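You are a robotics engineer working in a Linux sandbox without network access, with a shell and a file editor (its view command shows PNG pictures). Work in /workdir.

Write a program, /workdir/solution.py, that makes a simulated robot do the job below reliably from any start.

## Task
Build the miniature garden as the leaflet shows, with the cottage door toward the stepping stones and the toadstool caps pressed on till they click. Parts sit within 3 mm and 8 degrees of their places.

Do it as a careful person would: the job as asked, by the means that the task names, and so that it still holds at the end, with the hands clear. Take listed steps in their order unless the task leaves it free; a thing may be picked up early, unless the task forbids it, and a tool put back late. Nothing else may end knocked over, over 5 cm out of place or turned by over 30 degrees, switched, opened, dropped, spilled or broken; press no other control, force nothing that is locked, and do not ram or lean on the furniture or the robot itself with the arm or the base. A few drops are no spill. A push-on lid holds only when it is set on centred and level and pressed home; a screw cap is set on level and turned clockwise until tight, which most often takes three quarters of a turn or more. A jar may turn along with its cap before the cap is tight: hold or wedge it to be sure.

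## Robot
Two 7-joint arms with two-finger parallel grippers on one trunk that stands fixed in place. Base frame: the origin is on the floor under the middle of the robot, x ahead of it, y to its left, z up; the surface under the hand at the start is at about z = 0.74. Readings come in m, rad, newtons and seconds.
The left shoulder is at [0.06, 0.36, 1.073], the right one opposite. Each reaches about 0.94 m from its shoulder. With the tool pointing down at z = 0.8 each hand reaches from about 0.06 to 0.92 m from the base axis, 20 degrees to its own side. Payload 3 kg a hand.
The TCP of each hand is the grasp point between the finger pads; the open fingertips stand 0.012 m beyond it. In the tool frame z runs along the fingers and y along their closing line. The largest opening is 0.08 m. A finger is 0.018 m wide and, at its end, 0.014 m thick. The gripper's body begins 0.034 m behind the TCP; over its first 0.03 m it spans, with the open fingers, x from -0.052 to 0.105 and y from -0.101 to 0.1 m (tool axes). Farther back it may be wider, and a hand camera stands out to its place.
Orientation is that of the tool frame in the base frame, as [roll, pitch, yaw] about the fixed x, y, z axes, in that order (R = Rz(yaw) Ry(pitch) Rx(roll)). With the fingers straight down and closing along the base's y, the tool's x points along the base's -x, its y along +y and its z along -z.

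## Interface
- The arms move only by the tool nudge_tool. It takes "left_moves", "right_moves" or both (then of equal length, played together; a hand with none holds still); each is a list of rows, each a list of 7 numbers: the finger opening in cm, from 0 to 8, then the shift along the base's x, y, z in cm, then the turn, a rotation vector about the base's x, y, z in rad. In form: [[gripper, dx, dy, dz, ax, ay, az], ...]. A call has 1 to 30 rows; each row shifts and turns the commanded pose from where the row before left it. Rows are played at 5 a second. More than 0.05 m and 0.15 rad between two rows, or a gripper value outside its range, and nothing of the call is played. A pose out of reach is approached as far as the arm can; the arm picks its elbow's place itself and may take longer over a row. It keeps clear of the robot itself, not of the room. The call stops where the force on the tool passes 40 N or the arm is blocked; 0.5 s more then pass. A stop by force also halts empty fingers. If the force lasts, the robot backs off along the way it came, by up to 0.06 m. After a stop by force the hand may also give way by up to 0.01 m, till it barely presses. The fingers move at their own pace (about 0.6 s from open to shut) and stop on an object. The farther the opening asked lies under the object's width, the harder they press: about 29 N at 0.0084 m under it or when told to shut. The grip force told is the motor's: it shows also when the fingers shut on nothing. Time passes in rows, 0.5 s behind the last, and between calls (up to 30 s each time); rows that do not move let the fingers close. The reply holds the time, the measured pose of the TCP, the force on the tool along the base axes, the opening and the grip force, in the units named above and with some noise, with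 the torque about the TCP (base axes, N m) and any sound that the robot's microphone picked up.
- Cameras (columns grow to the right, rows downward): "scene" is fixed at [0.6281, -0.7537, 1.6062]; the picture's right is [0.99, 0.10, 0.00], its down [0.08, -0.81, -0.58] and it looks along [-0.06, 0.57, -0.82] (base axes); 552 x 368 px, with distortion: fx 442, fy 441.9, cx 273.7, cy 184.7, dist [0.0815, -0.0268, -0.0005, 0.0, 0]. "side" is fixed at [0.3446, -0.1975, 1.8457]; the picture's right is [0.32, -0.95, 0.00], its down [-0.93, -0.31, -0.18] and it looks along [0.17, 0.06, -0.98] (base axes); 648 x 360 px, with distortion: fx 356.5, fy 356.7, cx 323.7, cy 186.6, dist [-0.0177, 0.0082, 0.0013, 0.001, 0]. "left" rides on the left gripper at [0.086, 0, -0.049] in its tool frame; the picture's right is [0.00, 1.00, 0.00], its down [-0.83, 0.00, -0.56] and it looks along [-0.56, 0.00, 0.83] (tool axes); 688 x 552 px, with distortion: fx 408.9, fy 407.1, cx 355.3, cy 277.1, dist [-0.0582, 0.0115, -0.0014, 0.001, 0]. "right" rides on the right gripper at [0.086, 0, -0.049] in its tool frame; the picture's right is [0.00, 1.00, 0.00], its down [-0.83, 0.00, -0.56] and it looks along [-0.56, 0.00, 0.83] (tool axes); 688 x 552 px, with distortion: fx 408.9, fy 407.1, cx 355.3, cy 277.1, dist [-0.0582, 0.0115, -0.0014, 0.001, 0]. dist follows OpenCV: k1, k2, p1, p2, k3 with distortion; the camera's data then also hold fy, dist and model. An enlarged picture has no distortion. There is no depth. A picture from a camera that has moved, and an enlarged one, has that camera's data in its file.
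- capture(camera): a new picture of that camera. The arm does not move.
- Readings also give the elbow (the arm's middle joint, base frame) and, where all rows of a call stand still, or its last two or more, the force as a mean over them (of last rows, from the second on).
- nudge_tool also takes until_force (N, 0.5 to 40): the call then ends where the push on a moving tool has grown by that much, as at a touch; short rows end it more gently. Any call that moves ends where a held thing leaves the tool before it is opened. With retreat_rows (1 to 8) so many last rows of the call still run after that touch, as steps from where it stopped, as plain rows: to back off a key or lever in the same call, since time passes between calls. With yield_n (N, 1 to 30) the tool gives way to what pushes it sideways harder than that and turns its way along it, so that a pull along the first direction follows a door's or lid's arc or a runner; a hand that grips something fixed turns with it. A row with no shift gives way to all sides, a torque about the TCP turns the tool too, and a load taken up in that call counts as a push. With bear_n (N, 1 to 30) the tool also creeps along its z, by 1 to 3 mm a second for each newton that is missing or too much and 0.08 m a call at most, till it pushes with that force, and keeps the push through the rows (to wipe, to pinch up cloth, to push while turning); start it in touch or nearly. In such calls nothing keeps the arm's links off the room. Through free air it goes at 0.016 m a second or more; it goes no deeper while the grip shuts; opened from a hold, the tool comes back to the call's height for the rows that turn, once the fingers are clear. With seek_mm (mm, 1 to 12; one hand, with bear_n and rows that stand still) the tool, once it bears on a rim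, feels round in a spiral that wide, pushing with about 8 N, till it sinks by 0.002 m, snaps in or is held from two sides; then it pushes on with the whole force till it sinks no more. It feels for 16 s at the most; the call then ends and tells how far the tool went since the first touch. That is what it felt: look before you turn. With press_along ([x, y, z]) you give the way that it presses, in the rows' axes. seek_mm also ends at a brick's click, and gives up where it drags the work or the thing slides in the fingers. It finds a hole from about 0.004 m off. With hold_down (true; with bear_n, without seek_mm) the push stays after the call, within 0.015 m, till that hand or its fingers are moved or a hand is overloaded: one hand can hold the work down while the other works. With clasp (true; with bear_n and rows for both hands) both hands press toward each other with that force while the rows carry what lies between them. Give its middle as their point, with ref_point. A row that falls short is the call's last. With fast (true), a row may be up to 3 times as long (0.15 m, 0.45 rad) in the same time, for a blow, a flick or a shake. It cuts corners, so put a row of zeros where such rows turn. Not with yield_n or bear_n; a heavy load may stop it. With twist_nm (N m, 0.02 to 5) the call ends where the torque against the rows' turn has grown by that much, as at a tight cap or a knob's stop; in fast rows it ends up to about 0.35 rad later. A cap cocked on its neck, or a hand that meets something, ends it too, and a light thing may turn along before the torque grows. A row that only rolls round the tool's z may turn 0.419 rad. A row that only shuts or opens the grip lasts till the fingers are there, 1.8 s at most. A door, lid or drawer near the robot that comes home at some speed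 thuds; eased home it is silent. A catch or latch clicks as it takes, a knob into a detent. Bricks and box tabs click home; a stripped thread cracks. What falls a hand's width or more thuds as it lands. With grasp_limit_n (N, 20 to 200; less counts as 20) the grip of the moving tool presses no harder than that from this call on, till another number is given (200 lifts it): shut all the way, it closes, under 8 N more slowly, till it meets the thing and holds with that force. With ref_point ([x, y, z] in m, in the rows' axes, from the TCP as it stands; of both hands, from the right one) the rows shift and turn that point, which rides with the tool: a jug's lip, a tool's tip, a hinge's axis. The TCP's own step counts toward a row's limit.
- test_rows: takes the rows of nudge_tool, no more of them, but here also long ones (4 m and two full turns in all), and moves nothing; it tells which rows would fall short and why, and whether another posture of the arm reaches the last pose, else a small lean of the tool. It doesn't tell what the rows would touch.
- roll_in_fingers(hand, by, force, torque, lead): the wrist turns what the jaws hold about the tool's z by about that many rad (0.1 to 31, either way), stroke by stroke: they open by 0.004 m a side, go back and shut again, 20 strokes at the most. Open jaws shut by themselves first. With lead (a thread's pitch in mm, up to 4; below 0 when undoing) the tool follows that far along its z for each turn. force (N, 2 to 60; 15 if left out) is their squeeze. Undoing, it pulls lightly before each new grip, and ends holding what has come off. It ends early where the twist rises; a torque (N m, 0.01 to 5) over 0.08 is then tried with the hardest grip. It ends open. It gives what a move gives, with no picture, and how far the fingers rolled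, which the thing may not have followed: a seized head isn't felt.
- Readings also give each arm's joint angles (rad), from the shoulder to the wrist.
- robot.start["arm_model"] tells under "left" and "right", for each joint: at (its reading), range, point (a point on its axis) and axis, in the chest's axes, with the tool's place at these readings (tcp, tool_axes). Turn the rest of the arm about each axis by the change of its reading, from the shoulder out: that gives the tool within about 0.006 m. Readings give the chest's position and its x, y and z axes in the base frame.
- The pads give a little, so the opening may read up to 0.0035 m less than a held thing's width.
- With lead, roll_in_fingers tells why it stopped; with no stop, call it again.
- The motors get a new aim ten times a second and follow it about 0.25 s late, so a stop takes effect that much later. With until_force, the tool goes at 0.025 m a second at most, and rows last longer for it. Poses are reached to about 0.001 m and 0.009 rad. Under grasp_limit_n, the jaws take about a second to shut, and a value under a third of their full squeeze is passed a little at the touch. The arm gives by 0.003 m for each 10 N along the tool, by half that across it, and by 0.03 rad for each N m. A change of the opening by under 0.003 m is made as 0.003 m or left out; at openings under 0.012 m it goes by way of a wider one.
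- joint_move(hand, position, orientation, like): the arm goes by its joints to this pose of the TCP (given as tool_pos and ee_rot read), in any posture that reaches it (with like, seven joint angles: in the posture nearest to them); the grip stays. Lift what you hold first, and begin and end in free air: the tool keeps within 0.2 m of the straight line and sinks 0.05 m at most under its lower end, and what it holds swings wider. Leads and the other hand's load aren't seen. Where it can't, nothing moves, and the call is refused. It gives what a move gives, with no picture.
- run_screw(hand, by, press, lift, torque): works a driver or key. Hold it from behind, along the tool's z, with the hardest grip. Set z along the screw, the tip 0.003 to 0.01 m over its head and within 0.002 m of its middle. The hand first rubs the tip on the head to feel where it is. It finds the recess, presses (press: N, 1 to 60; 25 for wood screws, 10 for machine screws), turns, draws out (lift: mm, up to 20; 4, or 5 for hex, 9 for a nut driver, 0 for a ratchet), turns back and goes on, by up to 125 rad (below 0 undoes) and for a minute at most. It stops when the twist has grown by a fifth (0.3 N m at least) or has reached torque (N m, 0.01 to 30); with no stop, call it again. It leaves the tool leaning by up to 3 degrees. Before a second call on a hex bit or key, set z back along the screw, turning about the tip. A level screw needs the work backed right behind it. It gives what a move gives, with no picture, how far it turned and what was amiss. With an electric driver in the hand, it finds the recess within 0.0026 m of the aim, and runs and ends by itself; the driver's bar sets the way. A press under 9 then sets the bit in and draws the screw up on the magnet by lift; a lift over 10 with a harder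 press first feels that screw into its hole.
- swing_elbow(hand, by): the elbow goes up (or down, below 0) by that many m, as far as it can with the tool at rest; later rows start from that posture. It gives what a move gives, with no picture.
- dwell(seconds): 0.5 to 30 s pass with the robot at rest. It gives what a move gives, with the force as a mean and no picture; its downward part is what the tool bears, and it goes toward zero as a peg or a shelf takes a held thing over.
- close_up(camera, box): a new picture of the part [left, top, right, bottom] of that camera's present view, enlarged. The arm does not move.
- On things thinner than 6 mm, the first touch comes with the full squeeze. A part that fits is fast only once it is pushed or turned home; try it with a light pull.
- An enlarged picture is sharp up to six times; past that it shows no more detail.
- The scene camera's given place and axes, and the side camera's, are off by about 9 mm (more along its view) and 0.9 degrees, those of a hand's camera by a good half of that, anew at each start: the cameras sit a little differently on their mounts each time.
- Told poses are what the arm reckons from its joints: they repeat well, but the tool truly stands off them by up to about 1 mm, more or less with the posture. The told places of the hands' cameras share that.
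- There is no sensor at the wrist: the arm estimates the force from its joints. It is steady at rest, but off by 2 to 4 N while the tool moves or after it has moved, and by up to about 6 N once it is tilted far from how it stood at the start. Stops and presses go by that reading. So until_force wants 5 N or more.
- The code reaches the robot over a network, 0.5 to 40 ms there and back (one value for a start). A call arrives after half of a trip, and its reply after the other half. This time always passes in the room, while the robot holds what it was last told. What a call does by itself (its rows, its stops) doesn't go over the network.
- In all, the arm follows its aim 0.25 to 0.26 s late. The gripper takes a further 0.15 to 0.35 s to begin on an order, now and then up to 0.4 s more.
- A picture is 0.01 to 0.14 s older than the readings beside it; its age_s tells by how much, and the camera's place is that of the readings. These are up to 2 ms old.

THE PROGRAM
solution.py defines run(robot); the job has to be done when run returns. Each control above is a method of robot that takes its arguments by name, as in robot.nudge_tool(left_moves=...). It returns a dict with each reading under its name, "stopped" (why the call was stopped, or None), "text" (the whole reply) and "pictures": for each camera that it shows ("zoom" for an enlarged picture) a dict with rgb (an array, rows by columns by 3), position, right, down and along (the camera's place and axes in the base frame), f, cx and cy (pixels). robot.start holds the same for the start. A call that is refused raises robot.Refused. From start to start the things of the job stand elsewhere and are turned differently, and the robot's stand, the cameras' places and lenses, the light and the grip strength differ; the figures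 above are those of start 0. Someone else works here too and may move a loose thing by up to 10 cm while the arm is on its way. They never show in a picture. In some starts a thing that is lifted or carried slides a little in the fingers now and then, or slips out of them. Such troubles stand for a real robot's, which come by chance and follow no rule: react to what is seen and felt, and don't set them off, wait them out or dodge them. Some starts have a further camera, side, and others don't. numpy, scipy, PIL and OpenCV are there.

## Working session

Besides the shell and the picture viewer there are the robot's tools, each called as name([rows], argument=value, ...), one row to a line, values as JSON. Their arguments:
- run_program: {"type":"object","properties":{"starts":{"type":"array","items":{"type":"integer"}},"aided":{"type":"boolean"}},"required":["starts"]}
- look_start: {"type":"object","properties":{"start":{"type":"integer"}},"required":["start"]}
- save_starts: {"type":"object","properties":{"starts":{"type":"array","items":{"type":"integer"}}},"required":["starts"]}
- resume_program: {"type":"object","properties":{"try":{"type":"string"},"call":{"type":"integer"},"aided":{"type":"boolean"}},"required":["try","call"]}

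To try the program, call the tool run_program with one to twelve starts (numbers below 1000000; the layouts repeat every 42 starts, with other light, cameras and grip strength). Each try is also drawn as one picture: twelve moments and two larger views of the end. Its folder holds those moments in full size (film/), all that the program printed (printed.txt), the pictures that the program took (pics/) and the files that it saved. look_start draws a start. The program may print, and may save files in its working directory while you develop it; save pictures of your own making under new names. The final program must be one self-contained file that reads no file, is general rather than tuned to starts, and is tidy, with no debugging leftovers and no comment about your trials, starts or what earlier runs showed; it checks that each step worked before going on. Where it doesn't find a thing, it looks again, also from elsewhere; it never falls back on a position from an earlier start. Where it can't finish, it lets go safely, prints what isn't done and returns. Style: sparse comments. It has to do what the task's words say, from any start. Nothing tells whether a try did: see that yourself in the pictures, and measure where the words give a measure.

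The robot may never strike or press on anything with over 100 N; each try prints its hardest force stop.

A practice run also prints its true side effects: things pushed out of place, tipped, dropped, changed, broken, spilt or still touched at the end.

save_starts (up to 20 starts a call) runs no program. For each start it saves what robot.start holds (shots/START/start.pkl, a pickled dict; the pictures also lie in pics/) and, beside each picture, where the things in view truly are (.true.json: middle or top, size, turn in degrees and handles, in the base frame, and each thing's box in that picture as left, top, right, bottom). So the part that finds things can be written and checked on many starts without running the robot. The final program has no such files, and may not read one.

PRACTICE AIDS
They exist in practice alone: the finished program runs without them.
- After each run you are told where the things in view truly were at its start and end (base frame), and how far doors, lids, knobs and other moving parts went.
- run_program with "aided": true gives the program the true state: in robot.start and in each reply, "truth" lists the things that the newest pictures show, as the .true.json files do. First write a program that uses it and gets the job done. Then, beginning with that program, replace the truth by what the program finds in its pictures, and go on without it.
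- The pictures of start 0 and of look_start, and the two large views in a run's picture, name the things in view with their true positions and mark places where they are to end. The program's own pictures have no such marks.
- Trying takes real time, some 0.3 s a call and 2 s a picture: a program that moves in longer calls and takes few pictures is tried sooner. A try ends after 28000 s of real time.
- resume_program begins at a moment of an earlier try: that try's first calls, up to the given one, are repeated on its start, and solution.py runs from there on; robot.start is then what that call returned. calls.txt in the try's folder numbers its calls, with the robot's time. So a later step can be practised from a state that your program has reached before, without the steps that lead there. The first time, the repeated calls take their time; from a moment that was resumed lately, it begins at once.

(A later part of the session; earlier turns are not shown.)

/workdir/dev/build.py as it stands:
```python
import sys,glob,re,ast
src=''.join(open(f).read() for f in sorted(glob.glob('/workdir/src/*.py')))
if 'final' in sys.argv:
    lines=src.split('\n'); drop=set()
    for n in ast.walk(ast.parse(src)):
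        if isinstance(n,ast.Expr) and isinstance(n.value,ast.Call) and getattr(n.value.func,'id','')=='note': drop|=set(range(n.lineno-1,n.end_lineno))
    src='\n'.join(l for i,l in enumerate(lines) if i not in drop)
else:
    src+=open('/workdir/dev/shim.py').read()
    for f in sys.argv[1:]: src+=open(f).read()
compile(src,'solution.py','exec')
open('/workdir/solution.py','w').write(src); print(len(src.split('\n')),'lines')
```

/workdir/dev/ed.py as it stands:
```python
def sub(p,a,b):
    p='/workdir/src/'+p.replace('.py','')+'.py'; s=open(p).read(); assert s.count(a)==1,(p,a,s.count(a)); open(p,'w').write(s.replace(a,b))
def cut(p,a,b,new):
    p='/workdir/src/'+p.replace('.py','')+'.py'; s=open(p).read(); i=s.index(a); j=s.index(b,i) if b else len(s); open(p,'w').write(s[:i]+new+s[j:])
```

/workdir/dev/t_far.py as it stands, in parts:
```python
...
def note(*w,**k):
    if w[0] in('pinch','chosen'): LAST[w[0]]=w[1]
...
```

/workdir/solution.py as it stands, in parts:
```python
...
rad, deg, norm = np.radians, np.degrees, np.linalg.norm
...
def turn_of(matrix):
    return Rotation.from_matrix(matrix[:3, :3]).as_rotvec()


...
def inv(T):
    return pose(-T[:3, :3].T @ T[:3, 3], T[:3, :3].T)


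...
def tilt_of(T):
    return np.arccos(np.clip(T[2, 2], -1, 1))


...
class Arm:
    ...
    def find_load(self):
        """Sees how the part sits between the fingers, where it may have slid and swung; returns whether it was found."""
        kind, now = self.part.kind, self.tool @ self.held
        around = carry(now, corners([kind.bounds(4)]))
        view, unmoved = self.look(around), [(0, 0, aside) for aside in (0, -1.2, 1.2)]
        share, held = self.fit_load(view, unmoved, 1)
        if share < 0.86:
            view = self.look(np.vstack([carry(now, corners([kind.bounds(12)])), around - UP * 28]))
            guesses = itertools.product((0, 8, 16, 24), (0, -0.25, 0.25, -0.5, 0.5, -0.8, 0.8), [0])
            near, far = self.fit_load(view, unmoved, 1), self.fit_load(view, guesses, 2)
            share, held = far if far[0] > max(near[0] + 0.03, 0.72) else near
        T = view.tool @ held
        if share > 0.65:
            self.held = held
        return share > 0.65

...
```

```bash
cd /workdir; cat src/c_view.py src/f_find.py | cut -c1-140
```

```text
# ---------------------------------------------------------------- pictures

class View:
    """A picture without distortion, with the pose of its camera."""

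    def __init__(self, picture, mount=np.eye(4), offset=0):
        self.rgb, self.f = np.ascontiguousarray(picture["rgb"]), float(picture["f"])
        self.centre = np.array([picture["cx"], picture["cy"]], float)
        self.size = np.array(self.rgb.shape[1::-1])
        self.valid = np.ones(self.rgb.shape[:2], bool)
        if picture.get("dist") is not None:
            lens = [np.array([[self.f, 0, self.centre[0]], [0, fy, self.centre[1]], [0, 0, 1]])
                    for fy in (picture.get("fy", self.f), self.f)]
            u, v = cv2.initUndistortRectifyMap(lens[0], np.array(picture["dist"], float), None, lens[1],
                                               tuple(map(int, self.size)), cv2.CV_32FC1)
            self.rgb = cv2.remap(self.rgb, u, v, cv2.INTER_CUBIC, borderMode=cv2.BORDER_REPLICATE)
            self.valid = (u > 0) & (v > 0) & (u < self.size[0] - 1) & (v < self.size[1] - 1)
        axes = np.array([picture["right"], picture["down"], picture["along"]], float).T
        self.told = pose(np.array(picture["position"]) * 1000 + offset, Rotation.from_matrix(axes).as_matrix())
        self.T = self.told @ mount
        self.blockers = []

    @property
    def eye(self):
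        return self.T[:3, 3]

    def project(self, points):
        p = carry(inv(self.T), points)
        return p[..., :2] / np.maximum(p[..., 2:], 1.0) * self.f + self.centre

    def rays(self, pixels):
        p = (np.asarray(pixels, float) - self.centre) / self.f
        return unit(np.concatenate([p, np.ones_like(p[..., :1])], -1) @ self.T[:3, :3].T)

    def on_level(self, pixels, z):
        d = self.rays(pixels)
        return self.eye + d * (z - self.eye[2]) / np.minimum(d[..., 2:], -1e-3)

    def inside(self, pixels, margin=2):
        return ((pixels > margin) & (pixels < self.size - 1 - margin)).all(-1)

    def sample(self, image, pixels, border=cv2.BORDER_REPLICATE):
        q = pixels.astype(np.float32)
        return cv2.remap(image, q[..., 0], q[..., 1], cv2.INTER_LINEAR, borderMode=border)

    def pixels(self):
        return np.stack(np.meshgrid(*map(np.arange, self.size)), -1)

    def covered(self, things, grow):
        """A mask of the pixels that show the things, grown by so many pixels."""
        rays = self.rays(self.pixels()[1::3, 1::3])
        mask = np.zeros(rays.shape[:2], np.uint8)
        for shape, T in things:
            depth = shape.cast(carry(inv(T), self.eye), rays.reshape(-1, 3) @ T[:3, :3])[0]
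            mask |= np.isfinite(depth).reshape(mask.shape)
        mask = cv2.resize(mask, tuple(map(int, self.size)), interpolation=cv2.INTER_NEAREST)
        return cv2.dilate(mask, np.ones((2 * grow + 1,) * 2)) > 0

    def unhidden(self, points, others=()):
        rays, far = unit(points - self.eye), norm(points - self.eye, axis=1)
        seen = np.ones(len(points), bool)
        for shape, T in [*self.blockers, *others]:
            seen &= shape.cast(carry(inv(T), self.eye), rays @ T[:3, :3])[0] > far - 0.5
        return seen


def along_edges(a, b, spacing):
    """Evenly spread points on the segments a-b: their segments and fractions."""
    length = norm(b - a, axis=1)
    total = np.cumsum(length)
    at = np.arange(spacing / 2, total[-1], spacing)
    k = np.searchsorted(total, at)
    return k, 1 - (total[k] - at) / length[k]


def outline(shape, eye, spacing):
    """Points and tangents of the edges of a shape that show from the eye."""
    front = shape.sides[..., :3] @ eye + shape.sides[..., 3] > 0
    sharp = (shape.sides[:, 0, :3] * shape.sides[:, 1, :3]).sum(1) < 0.75
    ends = shape.ends[(front[:, 0] != front[:, 1]) | (front.all(1) & sharp)]
    k, part = along_edges(shape.points[ends[:, 0]], shape.points[ends[:, 1]], spacing)
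    a, b = shape.points[ends[k, 0]], shape.points[ends[k, 1]]
    points, tangents = a + (b - a) * part[:, None], unit(b - a)
    across = np.cross(unit(points - eye), tangents)
    far = norm(points - eye, axis=1)
    (d0, s0, n0), (d1, s1, n1) = [shape.cast(eye, unit(points + e * unit(across) - eye)) for e in (0.1, -0.1)]
    d0, d1 = np.minimum(d0 - far, 1e3), np.minimum(d1 - far, 1e3)
    differ = (shape.materials[s0] != shape.materials[s1]) | ((n0 * n1).sum(1) < 0.75) | (abs(d0 - d1) > 5)
    keep = differ & (abs(np.minimum(d0, d1)) < 5) & (norm(across, axis=1) > 0.3)
    return points[keep], tangents[keep], None


def lawn_edges(filled=()):
    """The edges of the lawn, running with the grass on their left, as a function like outline."""
    def rectangle(x, y, a, b):
        return np.array([(-a, -b, 0), (-a, b, 0), (a, b, 0), (a, -b, 0)]) / 2 + (x, y, LAWN)

    loops = [rectangle(0, 0, 260, 170)[::-1]]
    loops += [ring(8.5, LAWN)[::-1] + (*hole, 0) for hole in HOLES if hole not in filled]
    loops += [rectangle(*slot) for slot in SLOTS if slot[:2] not in filled]
    a, b = np.vstack(loops), np.vstack([np.roll(loop, -1, 0) for loop in loops])
    k, part = along_edges(a, b, 2.0)
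    points, tangents = a[k] + (b - a)[k] * part[:, None], unit(b - a)[k]
    return lambda eye: (points, tangents, np.array([-0.2, -1, 0]))


class Edges:
    """How strongly a picture changes across the edges of a model, at a range of offsets from them."""
    STEPS = 20

    def __init__(self, view, T, edges, reach, others=()):
        local, tangents, colour = edges(carry(inv(T), view.eye))
        points, tangents = carry(T, local), tangents @ T[:3, :3].T
        pixels = view.project(points)
        way = unit(view.project(points + 0.1 * tangents) - pixels)
        self.scale = view.f / np.median(carry(inv(view.T), points)[:, 2])
        self.step = max(reach * self.scale / self.STEPS, 0.35)
        self.offsets = np.arange(-self.STEPS, self.STEPS + 1) * self.step
        keep = view.inside(pixels, 3) & view.unhidden(points, others)
        self.view, self.local, self.pixels, way = view, local[keep], pixels[keep], way[keep]
        self.normals = np.c_[-way[:, 1], way[:, 0]]
        self.strength, self.grain = np.zeros((len(way), len(self.offsets))), 1.0
        if not keep.any():
            return
        image = cv2.GaussianBlur(view.rgb.astype(np.float32), (0, 0), max(0.6, 0.7 * self.step))
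        grid = self.pixels[:, None] + self.offsets[:, None] * self.normals[:, None]
        slide = max(1.0, 0.3 * self.scale) * way[:, None]
        profile = sum(view.sample(image, grid + s * slide) for s in (-1, 0, 1)) / 3
        change = np.gradient(profile, axis=1) * max(1.0, 1.0 / self.step)
        change *= 120 / (40 + profile.mean((1, 2), keepdims=True))
        self.strength = norm(change, axis=2) if colour is None else np.maximum(change @ colour, 0)
        self.grain = max(np.percentile(norm(change, axis=2), 30), 1.0)

    def trust(self, strength):
        return 1 - 1 / (1 + (strength / (3 * self.grain)) ** 2)

    def matches(self, reach):
        """For each point the offset of the best edge within reach, and its weight."""
        s, reach = self.strength, max(reach * self.scale, 1.5)
        peak = np.zeros_like(s)
        peak[:, 1:-1] = s[:, 1:-1] * ((s[:, 1:-1] >= s[:, :-2]) & (s[:, 1:-1] > s[:, 2:]))
        k = (np.sqrt(peak) * np.exp(-(self.offsets / reach) ** 2) * (abs(self.offsets) <= reach)).argmax(1)
        rows, k = np.arange(len(s)), np.clip(k, 1, s.shape[1] - 2)
        a, b, c = s[rows, k - 1], s[rows, k], s[rows, k + 1]
        offset = self.offsets[k] + self.step * np.clip(0.5 * (a - c) / np.minimum(a - 2 * b + c, -1e-6), -0.5, 0.5)
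        weight = self.trust(peak[rows, k]) * (abs(offset) <= reach)
        return offset, weight

    def jacobian(self, T, about):
        """Pixels across each edge per unit of twist of the model."""
        points = carry(T, self.local)
        p = carry(inv(self.view.T), points)
        g = np.c_[self.normals, -(self.normals * p[:, :2]).sum(1) / p[:, 2]] * self.view.f / p[:, 2:]
        g = g @ self.view.T[:3, :3].T
        return np.c_[g, np.cross(points - about, g)]


def robust_step(J, miss, weight, soft, stiffness, strain):
    """The least-squares step that pays little heed to outliers, held back by springs that are already strained."""
    step = np.zeros(J.shape[1])
    for _ in range(5):
        w = weight / soft ** 2 / (1 + ((miss - J @ step) / soft) ** 2) / 8
        step = np.linalg.solve(J.T @ (J * w[:, None]) + np.diag(stiffness), J.T @ (w * miss) - stiffness * strain)
    return step


def fit(views, edges, T, about, radius, spread, axes=np.eye(3), others=()):
    """Refines a pose on the edges in the views; returns it with the share of the edges that were found.

    spread: how far off it may be, along and about the given axes through the point about.
    """
    if not views:
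        return T, 0
    basis = np.kron(np.eye(2), axes) * spread
    size = np.multiply(spread, [1, 1, 1, radius, radius, radius])

    def scan(u, span):
        now, grid = twisted(T, basis @ u, about), np.zeros((11 ** 3, 6))
        grid[:, np.argsort(-size)[:3]] = list(itertools.product(np.linspace(-span, span, 11), repeat=3))
        score, count = np.zeros(len(grid)), 1
        for view in views:
            found = Edges(view, now, edges, 1.4 * span * size.max(), others)
            some = np.arange(0, len(found.local), len(found.local) // 250 + 1)
            at = np.rint(grid @ (found.jacobian(now, about)[some] @ basis).T / found.step).astype(int) + Edges.STEPS
            wide = maximum_filter1d(found.trust(found.strength[some]), 3)
            wide[:, [0, -1]] = 0
            score, count = score + wide[np.arange(len(some)), np.clip(at, 0, 2 * Edges.STEPS)].sum(1), count + len(some)
        return u + grid[np.argsort(0.005 * ((grid + u) ** 2).sum(1) - score / count)]

    def polish(u):
        for reach in (1.2, 0.8, 0.5):
            now = twisted(T, basis @ u, about)
            found = [Edges(view, now, edges, reach * 1.2, others) for view in views]
            miss, weight = np.hstack([f.matches(reach) for f in found])
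            scale = np.concatenate([np.full(len(f.local), f.scale) for f in found])
            J = np.vstack([f.jacobian(now, about) for f in found]) @ basis
            step = robust_step(J, miss, weight, np.maximum(0.4, scale * reach / 4), np.ones(6), u)
            u = u + step
        near = abs(miss - J @ step) < np.maximum(0.9, 0.3 * scale)
        return (weight * near).sum() / (len(miss) + 5) - 0.004 * u @ u, (np.sqrt(weight) * near).sum() / (len(miss) + 5), u

    guesses, ranked = [np.zeros(6)], scan(np.zeros(6), 2.5)
    for _ in range(2):
        guesses.append(scan(ranked[0], 0.8)[0] if size.max() > 1.5 else ranked[0])
        ranked = ranked[norm(ranked - ranked[0], axis=1) > 1.6]
    _, share, u = max(map(polish, guesses), key=lambda result: result[0])
    return twisted(T, basis @ u, about), share


def calibrate(views, seen, base, mount):
    """Finds how a hand's camera sits on its mount, together with the base's pose, from views of the empty base.

    seen: where the base appears to be in each view.
    """
    edges, moved = lawn_edges(), np.zeros(10)
    stiffness = 1 / np.array([50, 50, 10, 1, 5, 5, 12, 0.012, 0.012, 0.012]) ** 2
    found = [Edges(view, T, edges, 2.4, [(SHRUBS, T)]) for view, T in zip(views, seen)]
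    for reach, soft in ((2, 10), (2, 3), (2, 1.5), (2, 1), (1.2, 0.6), (0.8, 0.4), (0.8, 0.4)):
        if soft <= 1:
            found = [Edges(view, base, edges, 1.2 * reach, [(SHRUBS, base)]) for view in views]
        rows = []
        for view, f in zip(views, found):
            miss, weight = f.matches(reach)
            miss += ((f.pixels - view.project(carry(base, f.local))) * f.normals).sum(1)
            camera = -f.jacobian(base, view.eye) @ np.kron(np.eye(2), view.T[:3, :3])
            rows.append(np.c_[f.jacobian(base, base[:3, 3])[:, [0, 1, 2, 5]], camera, miss, weight])
        rows = np.vstack(rows)
        step = robust_step(rows[:, :10], rows[:, 10], rows[:, 11], soft, stiffness, moved)
        moved += step
        base = twisted(base, np.r_[step[:3], 0, 0, step[3]], base[:3, 3])
        mount = mount @ pose(step[4:7], turn(step[7:]))
        for view in views:
            view.T = view.told @ mount
    return base, mount, np.average(abs(rows[:, 10] - rows[:, :10] @ step) < 0.8, weights=rows[:, 11] + 0.1)


# ---------------------------------------------------------------- finding things

# Log colours as red over green, blue over green and brightness; for each material its mean and spread against the mat.
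HUES = np.array([[1, 0, 0.4], [-1, -1, 0.4], [0, 1, 0.2]], np.float32)
COLOURS = {"bark": ((0.3, -0.2, -0.65), (0.15, 0.2, 0.8)), "black": ((-0.2, 0.22, -1.0), (0.25, 0.25, 0.7)),
           "blue": ((-0.6, 0.45, -0.6), (0.6, 0.35, 0.9)), "cream": ((-0.13, 0.0, 0.2), (0.14, 0.28, 1.0)),
           "darkfir": ((-0.9, -0.36, -0.65), (0.3, 0.22, 0.6)), "door": ((-0.8, 0.9, -0.6), (0.45, 0.35, 0.8)),
           "fir": ((-0.92, -0.57, -0.45), (0.27, 0.24, 0.7)), "grass": ((-0.4, -0.55, -0.55), (0.17, 0.35, 0.8)),
           "grey": ((-0.1, 0.08, -0.6), (0.12, 0.16, 0.9)), "plank": ((0.19, -0.38, 0.05), (0.14, 0.2, 0.6)),
           "rail": ((0.24, -0.27, -0.2), (0.17, 0.25, 0.7)), "red": ((1.1, 0.19, -0.15), (0.65, 0.2, 0.8)),
           "stone": ((-0.17, 0.18, 0.3), (0.09, 0.13, 0.6)), "tile": ((0.64, -0.3, -0.15), (0.28, 0.2, 0.6)),
           "lawn": ((-0.4, -0.82, -0.2), (0.17, 0.45, 1.2)),
           "white": ((-0.19, 0.15, 0.4), (0.12, 0.2, 0.6)), "yellow": ((-0.03, -0.8, 0.1), (0.22, 0.55, 0.7))}


class Ground:
    """A map of the table, in square cells."""
    CELL = 3.0
    XY = np.stack(np.meshgrid(np.arange(180, 1200, CELL), np.arange(-800, 880, CELL), indexing="ij"), -1)

    @classmethod
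    def level(cls, z):
        return np.dstack([cls.XY, np.full(cls.XY.shape[:2], z)])

    @classmethod
    def holds(cls, mask, points):
        i, j = np.moveaxis(np.clip((points[..., :2] - cls.XY[0, 0]) / cls.CELL, 0, np.subtract(mask.shape, 1)).astype(int), -1, 0)
        return mask[i, j]

    @staticmethod
    def shifts(reach, step):
        side = np.arange(-reach, reach + 0.1, step)
        return np.array(list(itertools.product(side, side, [0])))

    @classmethod
    def mean(cls, views, images, known, z, doubt):
        """The mean of what the views show at this height; cells that few of them see tend to zero."""
        sums = sum(view.sample(np.dstack([image * mask, mask]).astype(np.float32), view.project(cls.level(z)),
                               cv2.BORDER_CONSTANT) for view, image, mask in zip(views, images, known))
        return sums[..., 0] / (sums[..., 1] + doubt)

    @classmethod
    def locate(cls, chart, pattern, reach, yaws, z):
        """The pose at which a pattern, given as a function of x and y, best fits the chart, and how well."""
        side = np.arange(-round(reach / cls.CELL), round(reach / cls.CELL) + 1) * cls.CELL
        square, best = np.stack(np.meshgrid(side, side, indexing="ij"), -1), (-np.inf, None)
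        for yaw in yaws:
            kernel = pattern(*np.moveaxis(square @ turn(UP * yaw)[:2, :2], -1, 0)).astype(np.float32)
            score = cv2.filter2D(chart, -1, kernel / abs(kernel).sum(), borderType=cv2.BORDER_CONSTANT)
            if score.max() > best[0]:
                best = score.max(), pose((*cls.XY.reshape(-1, 2)[score.argmax()], z), yaw=yaw)
        return best[::-1]


def lawn_pattern(x, y):
    gaps = [(abs(x - u) < a / 2) & (abs(y - v) < b / 2) for u, v, a, b in SLOTS]
    gaps += [np.hypot(x - u, y - v) < 8 for u, v in HOLES + STONES]
    out = np.maximum(abs(x) - 130, abs(y) - 85)
    return np.where(np.any(gaps, 0), -3, np.where(out < 0, 1, -1.5 * (out < 22)))


def find_base(view, table, near=None):
    """The base's rough pose in one view, or None."""
    green = np.where(np.log(cv2.GaussianBlur(view.rgb.astype(np.float32), (0, 0), 1.5) + 8) @ (-0.5, 1.35, -0.85) > 0.45, 1, -1)
    chart = Ground.mean([view], [green], [view.valid & ~view.covered(view.blockers, 5)], table + LAWN, 0.01)
    yaws = np.arange(0, 360, 5) if near is None else deg(yaw_of(near)) + np.arange(-4, 5, 2)
    T, score = Ground.locate(chart, lawn_pattern, 185, rad(yaws), table)
    note("lawn", T[:3, 3], deg(yaw_of(T)), score)
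    return T if score > (0.6 if near is None else 0.3) else None


def spot_base(view, table, near):
    """Where the base appears to be in the view of a camera that is not yet calibrated, or None."""
    rough = find_base(view, table, near)
    if rough is None or norm(rough[:3, 3] - near[:3, 3]) > 45:
        return None
    guesses = [shifted(rough, unit(rough[:3, 3] - view.eye) * depth) for depth in (0, -14, 14)]
    T, share = max((fit([view], lawn_edges(), T, T[:3, 3], 130, (3, 3, 4, 0.002, 0.002, 0.015)) for T in guesses),
                   key=lambda result: result[1])
    return T if share > 0.5 else None


def log_colour(view):
    return np.log(cv2.GaussianBlur(view.rgb.astype(np.float32), (0, 0), 0.7) + 8) @ HUES


class Survey:
    """A view from high above, with each pixel's colour taken relative to the table mat round it."""

    def __init__(self, view, table, usable=None):
        self.view, size = view, tuple(map(int, view.size))
        self.known = view.valid & ~view.covered(view.blockers, 6) & (True if usable is None else usable)
        colour = log_colour(view)
        x, y, _ = np.moveaxis(view.on_level(view.pixels(), table), -1, 0)
        mat = self.known & ((x > 280) & (x < 800) & (y > -600) & (y < 450) | (usable is not None)) & (colour[..., 0] > 0.05)
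        self.tint = ground = np.median(colour[mat if mat.sum() > 3000 else view.valid], axis=0)
        for width, sigma in (((0.09, 0.12, 1.2), 10), ((0.05, 0.07, 0.35), 6), ((0.04, 0.06, 0.2), 4)):
            weight = (self.known & (norm((colour - ground) / width, axis=2) < 1)).astype(np.float32)
            sums = cv2.resize(np.dstack([colour * weight[..., None], weight]), None, None, 0.25, 0.25, cv2.INTER_AREA)
            sums = cv2.GaussianBlur(sums, (0, 0), sigma) + 0.01 * cv2.GaussianBlur(sums, (0, 0), 30) + 1e-5 * sums.mean((0, 1))
            ground = cv2.resize(sums[..., :3] / (sums[..., 3:] + 1e-12), size).astype(np.float32)
        self.colour = colour - ground
        self.odd = np.clip(norm(self.colour / (0.065, 0.1, 0.9), axis=2) * 1.5 - 1, 0, 1).astype(np.float32)


def match(colour, mean, spread):
    return np.exp(-0.5 * (((colour - mean) / spread) ** 2).sum(-1))


def find_leaflets(surveys, table):
    """The poses of the garden's leaflet and of one to its left, by their white feet."""
    def pattern(length):
        def weights(x, y):
            along, ends = (y > 0) & (y < length), (abs(y) < 18) | (abs(y - 420) < 18) & (length == 420)
            return (abs(x) < 18) * along * np.sign(x) + (abs(x - 30) < 30) * ends * (2 * along - 1)
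        return weights

    white = [s.odd * match(s.colour, (-0.2, 0.15, 0.7), (0.15, 0.25, 0.8)) > 0.4 for s in surveys]
    chart = Ground.mean([s.view for s in surveys], white, [s.known for s in surveys], table + 3, 0.3)
    x, y = np.moveaxis(Ground.XY, -1, 0)
    window, found = (x < 980) & (y < 400), []
    for length in (420, 150):
        T, score = Ground.locate(np.float32(chart * window), pattern(length), length + 25, rad(np.arange(-12, 13)), table)
        note("leaflet", T[:3, 3], deg(yaw_of(T)), score)
        if score < 0.12:
            break
        found.append(T @ pose((0, 210, 0)))
        window = (abs(x - T[0, 3] - 10) < 100) & (y > T[1, 3] + 520)
    return found


def find_mat(surveys, table):
    """The cells within the outline of the mat."""
    chart = Ground.mean([s.view for s in surveys], [1 - s.odd for s in surveys], [s.known for s in surveys], table, 0.1)
    solid = cv2.morphologyEx((chart > 0.6).astype(np.uint8), cv2.MORPH_OPEN, np.ones((9, 9)))
    _, labels, stats, _ = cv2.connectedComponentsWithStats(solid)
    hull = cv2.convexHull(cv2.findNonZero((labels == 1 + stats[1:, cv2.CC_STAT_AREA].argmax()).astype(np.uint8)))
    return cv2.fillConvexPoly(np.zeros_like(solid), hull, 1) > 0


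def find_clutter(surveys, table, allowed):
    """Clouds of points that fill whatever else stands on the table."""
    views, odd, known = zip(*((s.view, s.odd, s.known) for s in surveys))
    heights = table + np.arange(4, 125, 8)
    solid = np.array([(Ground.mean(views, odd, known, z, 0.3) > 0.73) & allowed for z in heights])
    labels = label(binary_opening(solid, np.ones((1, 3, 3))))[0]
    skins = (np.nonzero((labels == n) & ~binary_erosion(labels == n)) for n in np.setdiff1d(labels[0], [0]))
    return [np.c_[Ground.XY[i, j], heights[k] + 4][(i + j) % 2 == 0] for k, i, j in skins]


def likeness(surveys, kind, T, shifts=np.zeros((1, 3))):
    """How well the views agree in outline and colour with a part at T, for each of its shifts: from 0 to 1."""
    shape, centre = kind.shape, carry(T, kind.shape.middle)
    means, spreads = np.array([COLOURS[m] for m in shape.materials], np.float32).transpose(1, 0, 2)
    agree, total = np.zeros(len(shifts)), 0.2
    for survey in surveys:
        view = survey.view
        outer = view.project(carry(T, shape.points))
        step = np.sqrt(np.ptp(outer, axis=0).prod() / 350)
        rim = 2 + 3 * step
        grid = np.stack(np.meshgrid(*map(np.arange, outer.min(0) - rim, outer.max(0) + rim, (step, step))), -1)
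        solid = shape.cast(carry(inv(T), view.eye), view.rays(grid).reshape(-1, 3) @ T[:3, :3])[1]
        away = cv2.distanceTransform((solid < 0).reshape(grid.shape[:2]).astype(np.uint8), cv2.DIST_L2, 3).ravel() * step
        used = (solid >= 0) | (away < rim + step / 2) & (away > 2 + step / 2)
        at = grid.reshape(-1, 2)[used] + (view.project(centre + shifts) - view.project(centre))[:, None]
        u, v = np.moveaxis(np.clip(np.rint(at), 0, view.size - 1).astype(int), -1, 0)
        known, odd, solid = survey.known[v, u] & view.inside(at), survey.odd[v, u], solid[used]
        inner = solid >= 0
        same = match(survey.colour[v[:, inner], u[:, inner]], means[solid[inner]], spreads[solid[inner]])
        agree = agree + ((known * odd)[:, inner] * (0.1 + 0.9 * np.minimum(1.5 * same, 1))).sum(1) / inner.sum()
        total = total + (known * np.where(inner, 1, odd)).sum(1) / inner.sum()
    return agree / total


def hue_share(views, kind, T, others):
    """The share of the visible surface of a part at T that has the hue of its material."""
    means, spreads = np.array([COLOURS[m] for m in kind.shape.materials]).transpose(1, 0, 2)[..., :2]
    right, count = 0, 5
    for view in views:
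        outer = view.project(carry(T, kind.shape.points))
        pixels = np.stack(np.meshgrid(*np.linspace(outer.min(0), outer.max(0), 25).T), -1).reshape(-1, 2)
        rays = view.rays(pixels)
        depth, solid, _ = kind.shape.cast(carry(inv(T), view.eye), rays @ T[:3, :3])
        k = np.nonzero((solid >= 0) & view.inside(pixels))[0]
        k = k[view.unhidden(view.eye + rays[k] * depth[k, None], others)]
        hue = (log_colour(view)[tuple(pixels[k, ::-1].astype(int).T)] - view.tint)[:, :2]
        right, count = right + (match(hue, means[solid[k]], spreads[solid[k]]) > 0.2).sum(), count + len(k)
    return right / count


def best_views(surveys, point, count):
    def badness(survey):
        pixel = survey.view.project(point)
        if not survey.view.inside(pixel, 5) or not survey.known[int(pixel[1]), int(pixel[0])]:
            return np.inf
        return norm(point - survey.view.eye) * (1 + norm(pixel / survey.view.size - 0.5))

    return [s for s in sorted(surveys, key=badness)[:count] if np.isfinite(badness(s))]


def spots(surveys, kind, z, allowed):
    """Places where the colours of a kind gather at this height, the likeliest first."""
    blur = 0.3 * kind.span / Ground.CELL
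    colours = np.float32([COLOURS[m] for m in set(kind.shape.materials)])
    images = [s.odd * (0.2 + 0.8 * np.max([match(s.colour, *c) for c in colours], 0)) for s in surveys]
    chart = Ground.mean([s.view for s in surveys], images, [s.known for s in surveys], z, 0.5)
    chart = (cv2.GaussianBlur(chart, (0, 0), blur) - 0.7 * cv2.GaussianBlur(chart, (0, 0), 3 * blur)) * allowed
    for _ in range(40):
        if chart.max() < 0.04:
            break
        xy = Ground.XY.reshape(-1, 2)[chart.argmax()]
        chart[norm(Ground.XY - xy, axis=2) < kind.span + 6] = 0
        yield xy


def examine(surveys, kind, rests, place):
    """The best pose of a kind near a place on a level floor, with a score from 0 to 2."""
    def search(seen, poses, reach, step):
        shifts = Ground.shifts(reach, step)
        scores = np.array([likeness(seen, kind, T, shifts) for T in poses])
        k, j = np.unravel_index(scores.argmax(), scores.shape)
        return scores.max(), shifted(poses[k], shifts[j])

    near = best_views(surveys, place + UP * 15, 4)
    if not near:
        return 0, None
    poses = [pose(place, yaw=yaw) @ T for T in rests
             for yaw in np.arange(0, 2 * np.pi if tilt_of(T) % np.pi > 0.1 else max(kind.period, 0.1), rad(15))]
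    reach = 3 * round(kind.span / 9 + 1)
    score, T = search(near[:3], poses, reach, 3)
    moved = (carry(T, kind.shape.middle) - place) * (1, 1, 0)
    if score > 0.25 and norm(moved) > 0.7 * reach:
        score, T = search(near[:3], [shifted(P, moved) for P in poses], reach, 3)
    if score < 0.33:
        return score, T
    poses = [twisted(T, np.r_[0, 0, 0, UP * rad(yaw)], carry(T, kind.shape.middle)) for yaw in (0, -5, 5)]
    score, T = search(near, poses, 3, 1)
    T, share = fit([s.view for s in near], kind.edges, T, carry(T, kind.shape.middle), kind.shape.radius, kind.play(T, 1))
    return score + share, T


def loosen(surveys, kind, T, rng):
    """The best pose near T of a part that may lean on something, with a score from 0 to 2."""
    near, results = best_views(surveys, carry(T, kind.shape.middle), 3), [(0, T)]
    shifts = np.array(list(itertools.product((-1, 0, 1), repeat=3)))
    for start in (T, pose(carry(T, kind.shape.middle) - kind.shape.middle, yaw=yaw_of(T))) if near else ():
        best, score = start, 0
        for size in np.geomspace(0.4, 0.04, 90):
            trial = twisted(best, np.r_[0, 0, 0, rng.normal(0, size, 3)], carry(best, kind.shape.middle))
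            scores = likeness(near, kind, trial, shifts * 10 * size)
            if scores.max() > score:
                best, score = shifted(trial, shifts[scores.argmax()] * 10 * size), scores.max()
        for _ in range(2):
            best, share = fit([s.view for s in near], kind.edges, best, carry(best, kind.shape.middle), kind.shape.radius,
                              (0.8, 0.8, 0.8, 0.07, 0.07, 0.07))
        results.append((likeness(near, kind, best)[0] + share, best))
    return max(results, key=lambda result: result[0])


def door_shows(survey, T, others):
    """Whether the cottage at T has its door where it should be, or None if that part of its wall cannot be seen."""
    view, points = survey.view, carry(T, list(itertools.product((-14, -10, -6), [-20.7], (17, 23, 29))))
    pixels = view.project(points)
    seen = view.inside(pixels) & view.unhidden(points, others) & (unit(points - view.eye) @ T[:3, 1] > 0.2)
    if seen.sum() < 5:
        return None
    u, v = pixels[seen].astype(int).T
    note("door colour", np.median(survey.colour[v, u], axis=0))
    return np.median(survey.colour[v, u] @ (-1, 1, 0)) > 0.8
```

```bash
cd /workdir/dev; python3 - <<'E'
from ed import *
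sub('d_arm','''        T = view.tool @ held
        note("held", held[:3, 3] - self.held[:3, 3], deg(turn_of(held @ inv(self.held))), "tilt", deg(tilt_of(T)), share, views=[view], part=(kind, T))''','''        note("held", held[:3, 3] - self.held[:3, 3], deg(turn_of(held @ inv(self.held))), "tilt", deg(tilt_of(view.tool @ held)), share, views=[view], part=(kind, view.tool @ held))''')
E
cd ..; python3 dev/build.py final; python3 dev/lint.py; cp solution.py /tmp/final_023.py
```

```text
2149 lines
attrs never read set()
long lines [] False []
```

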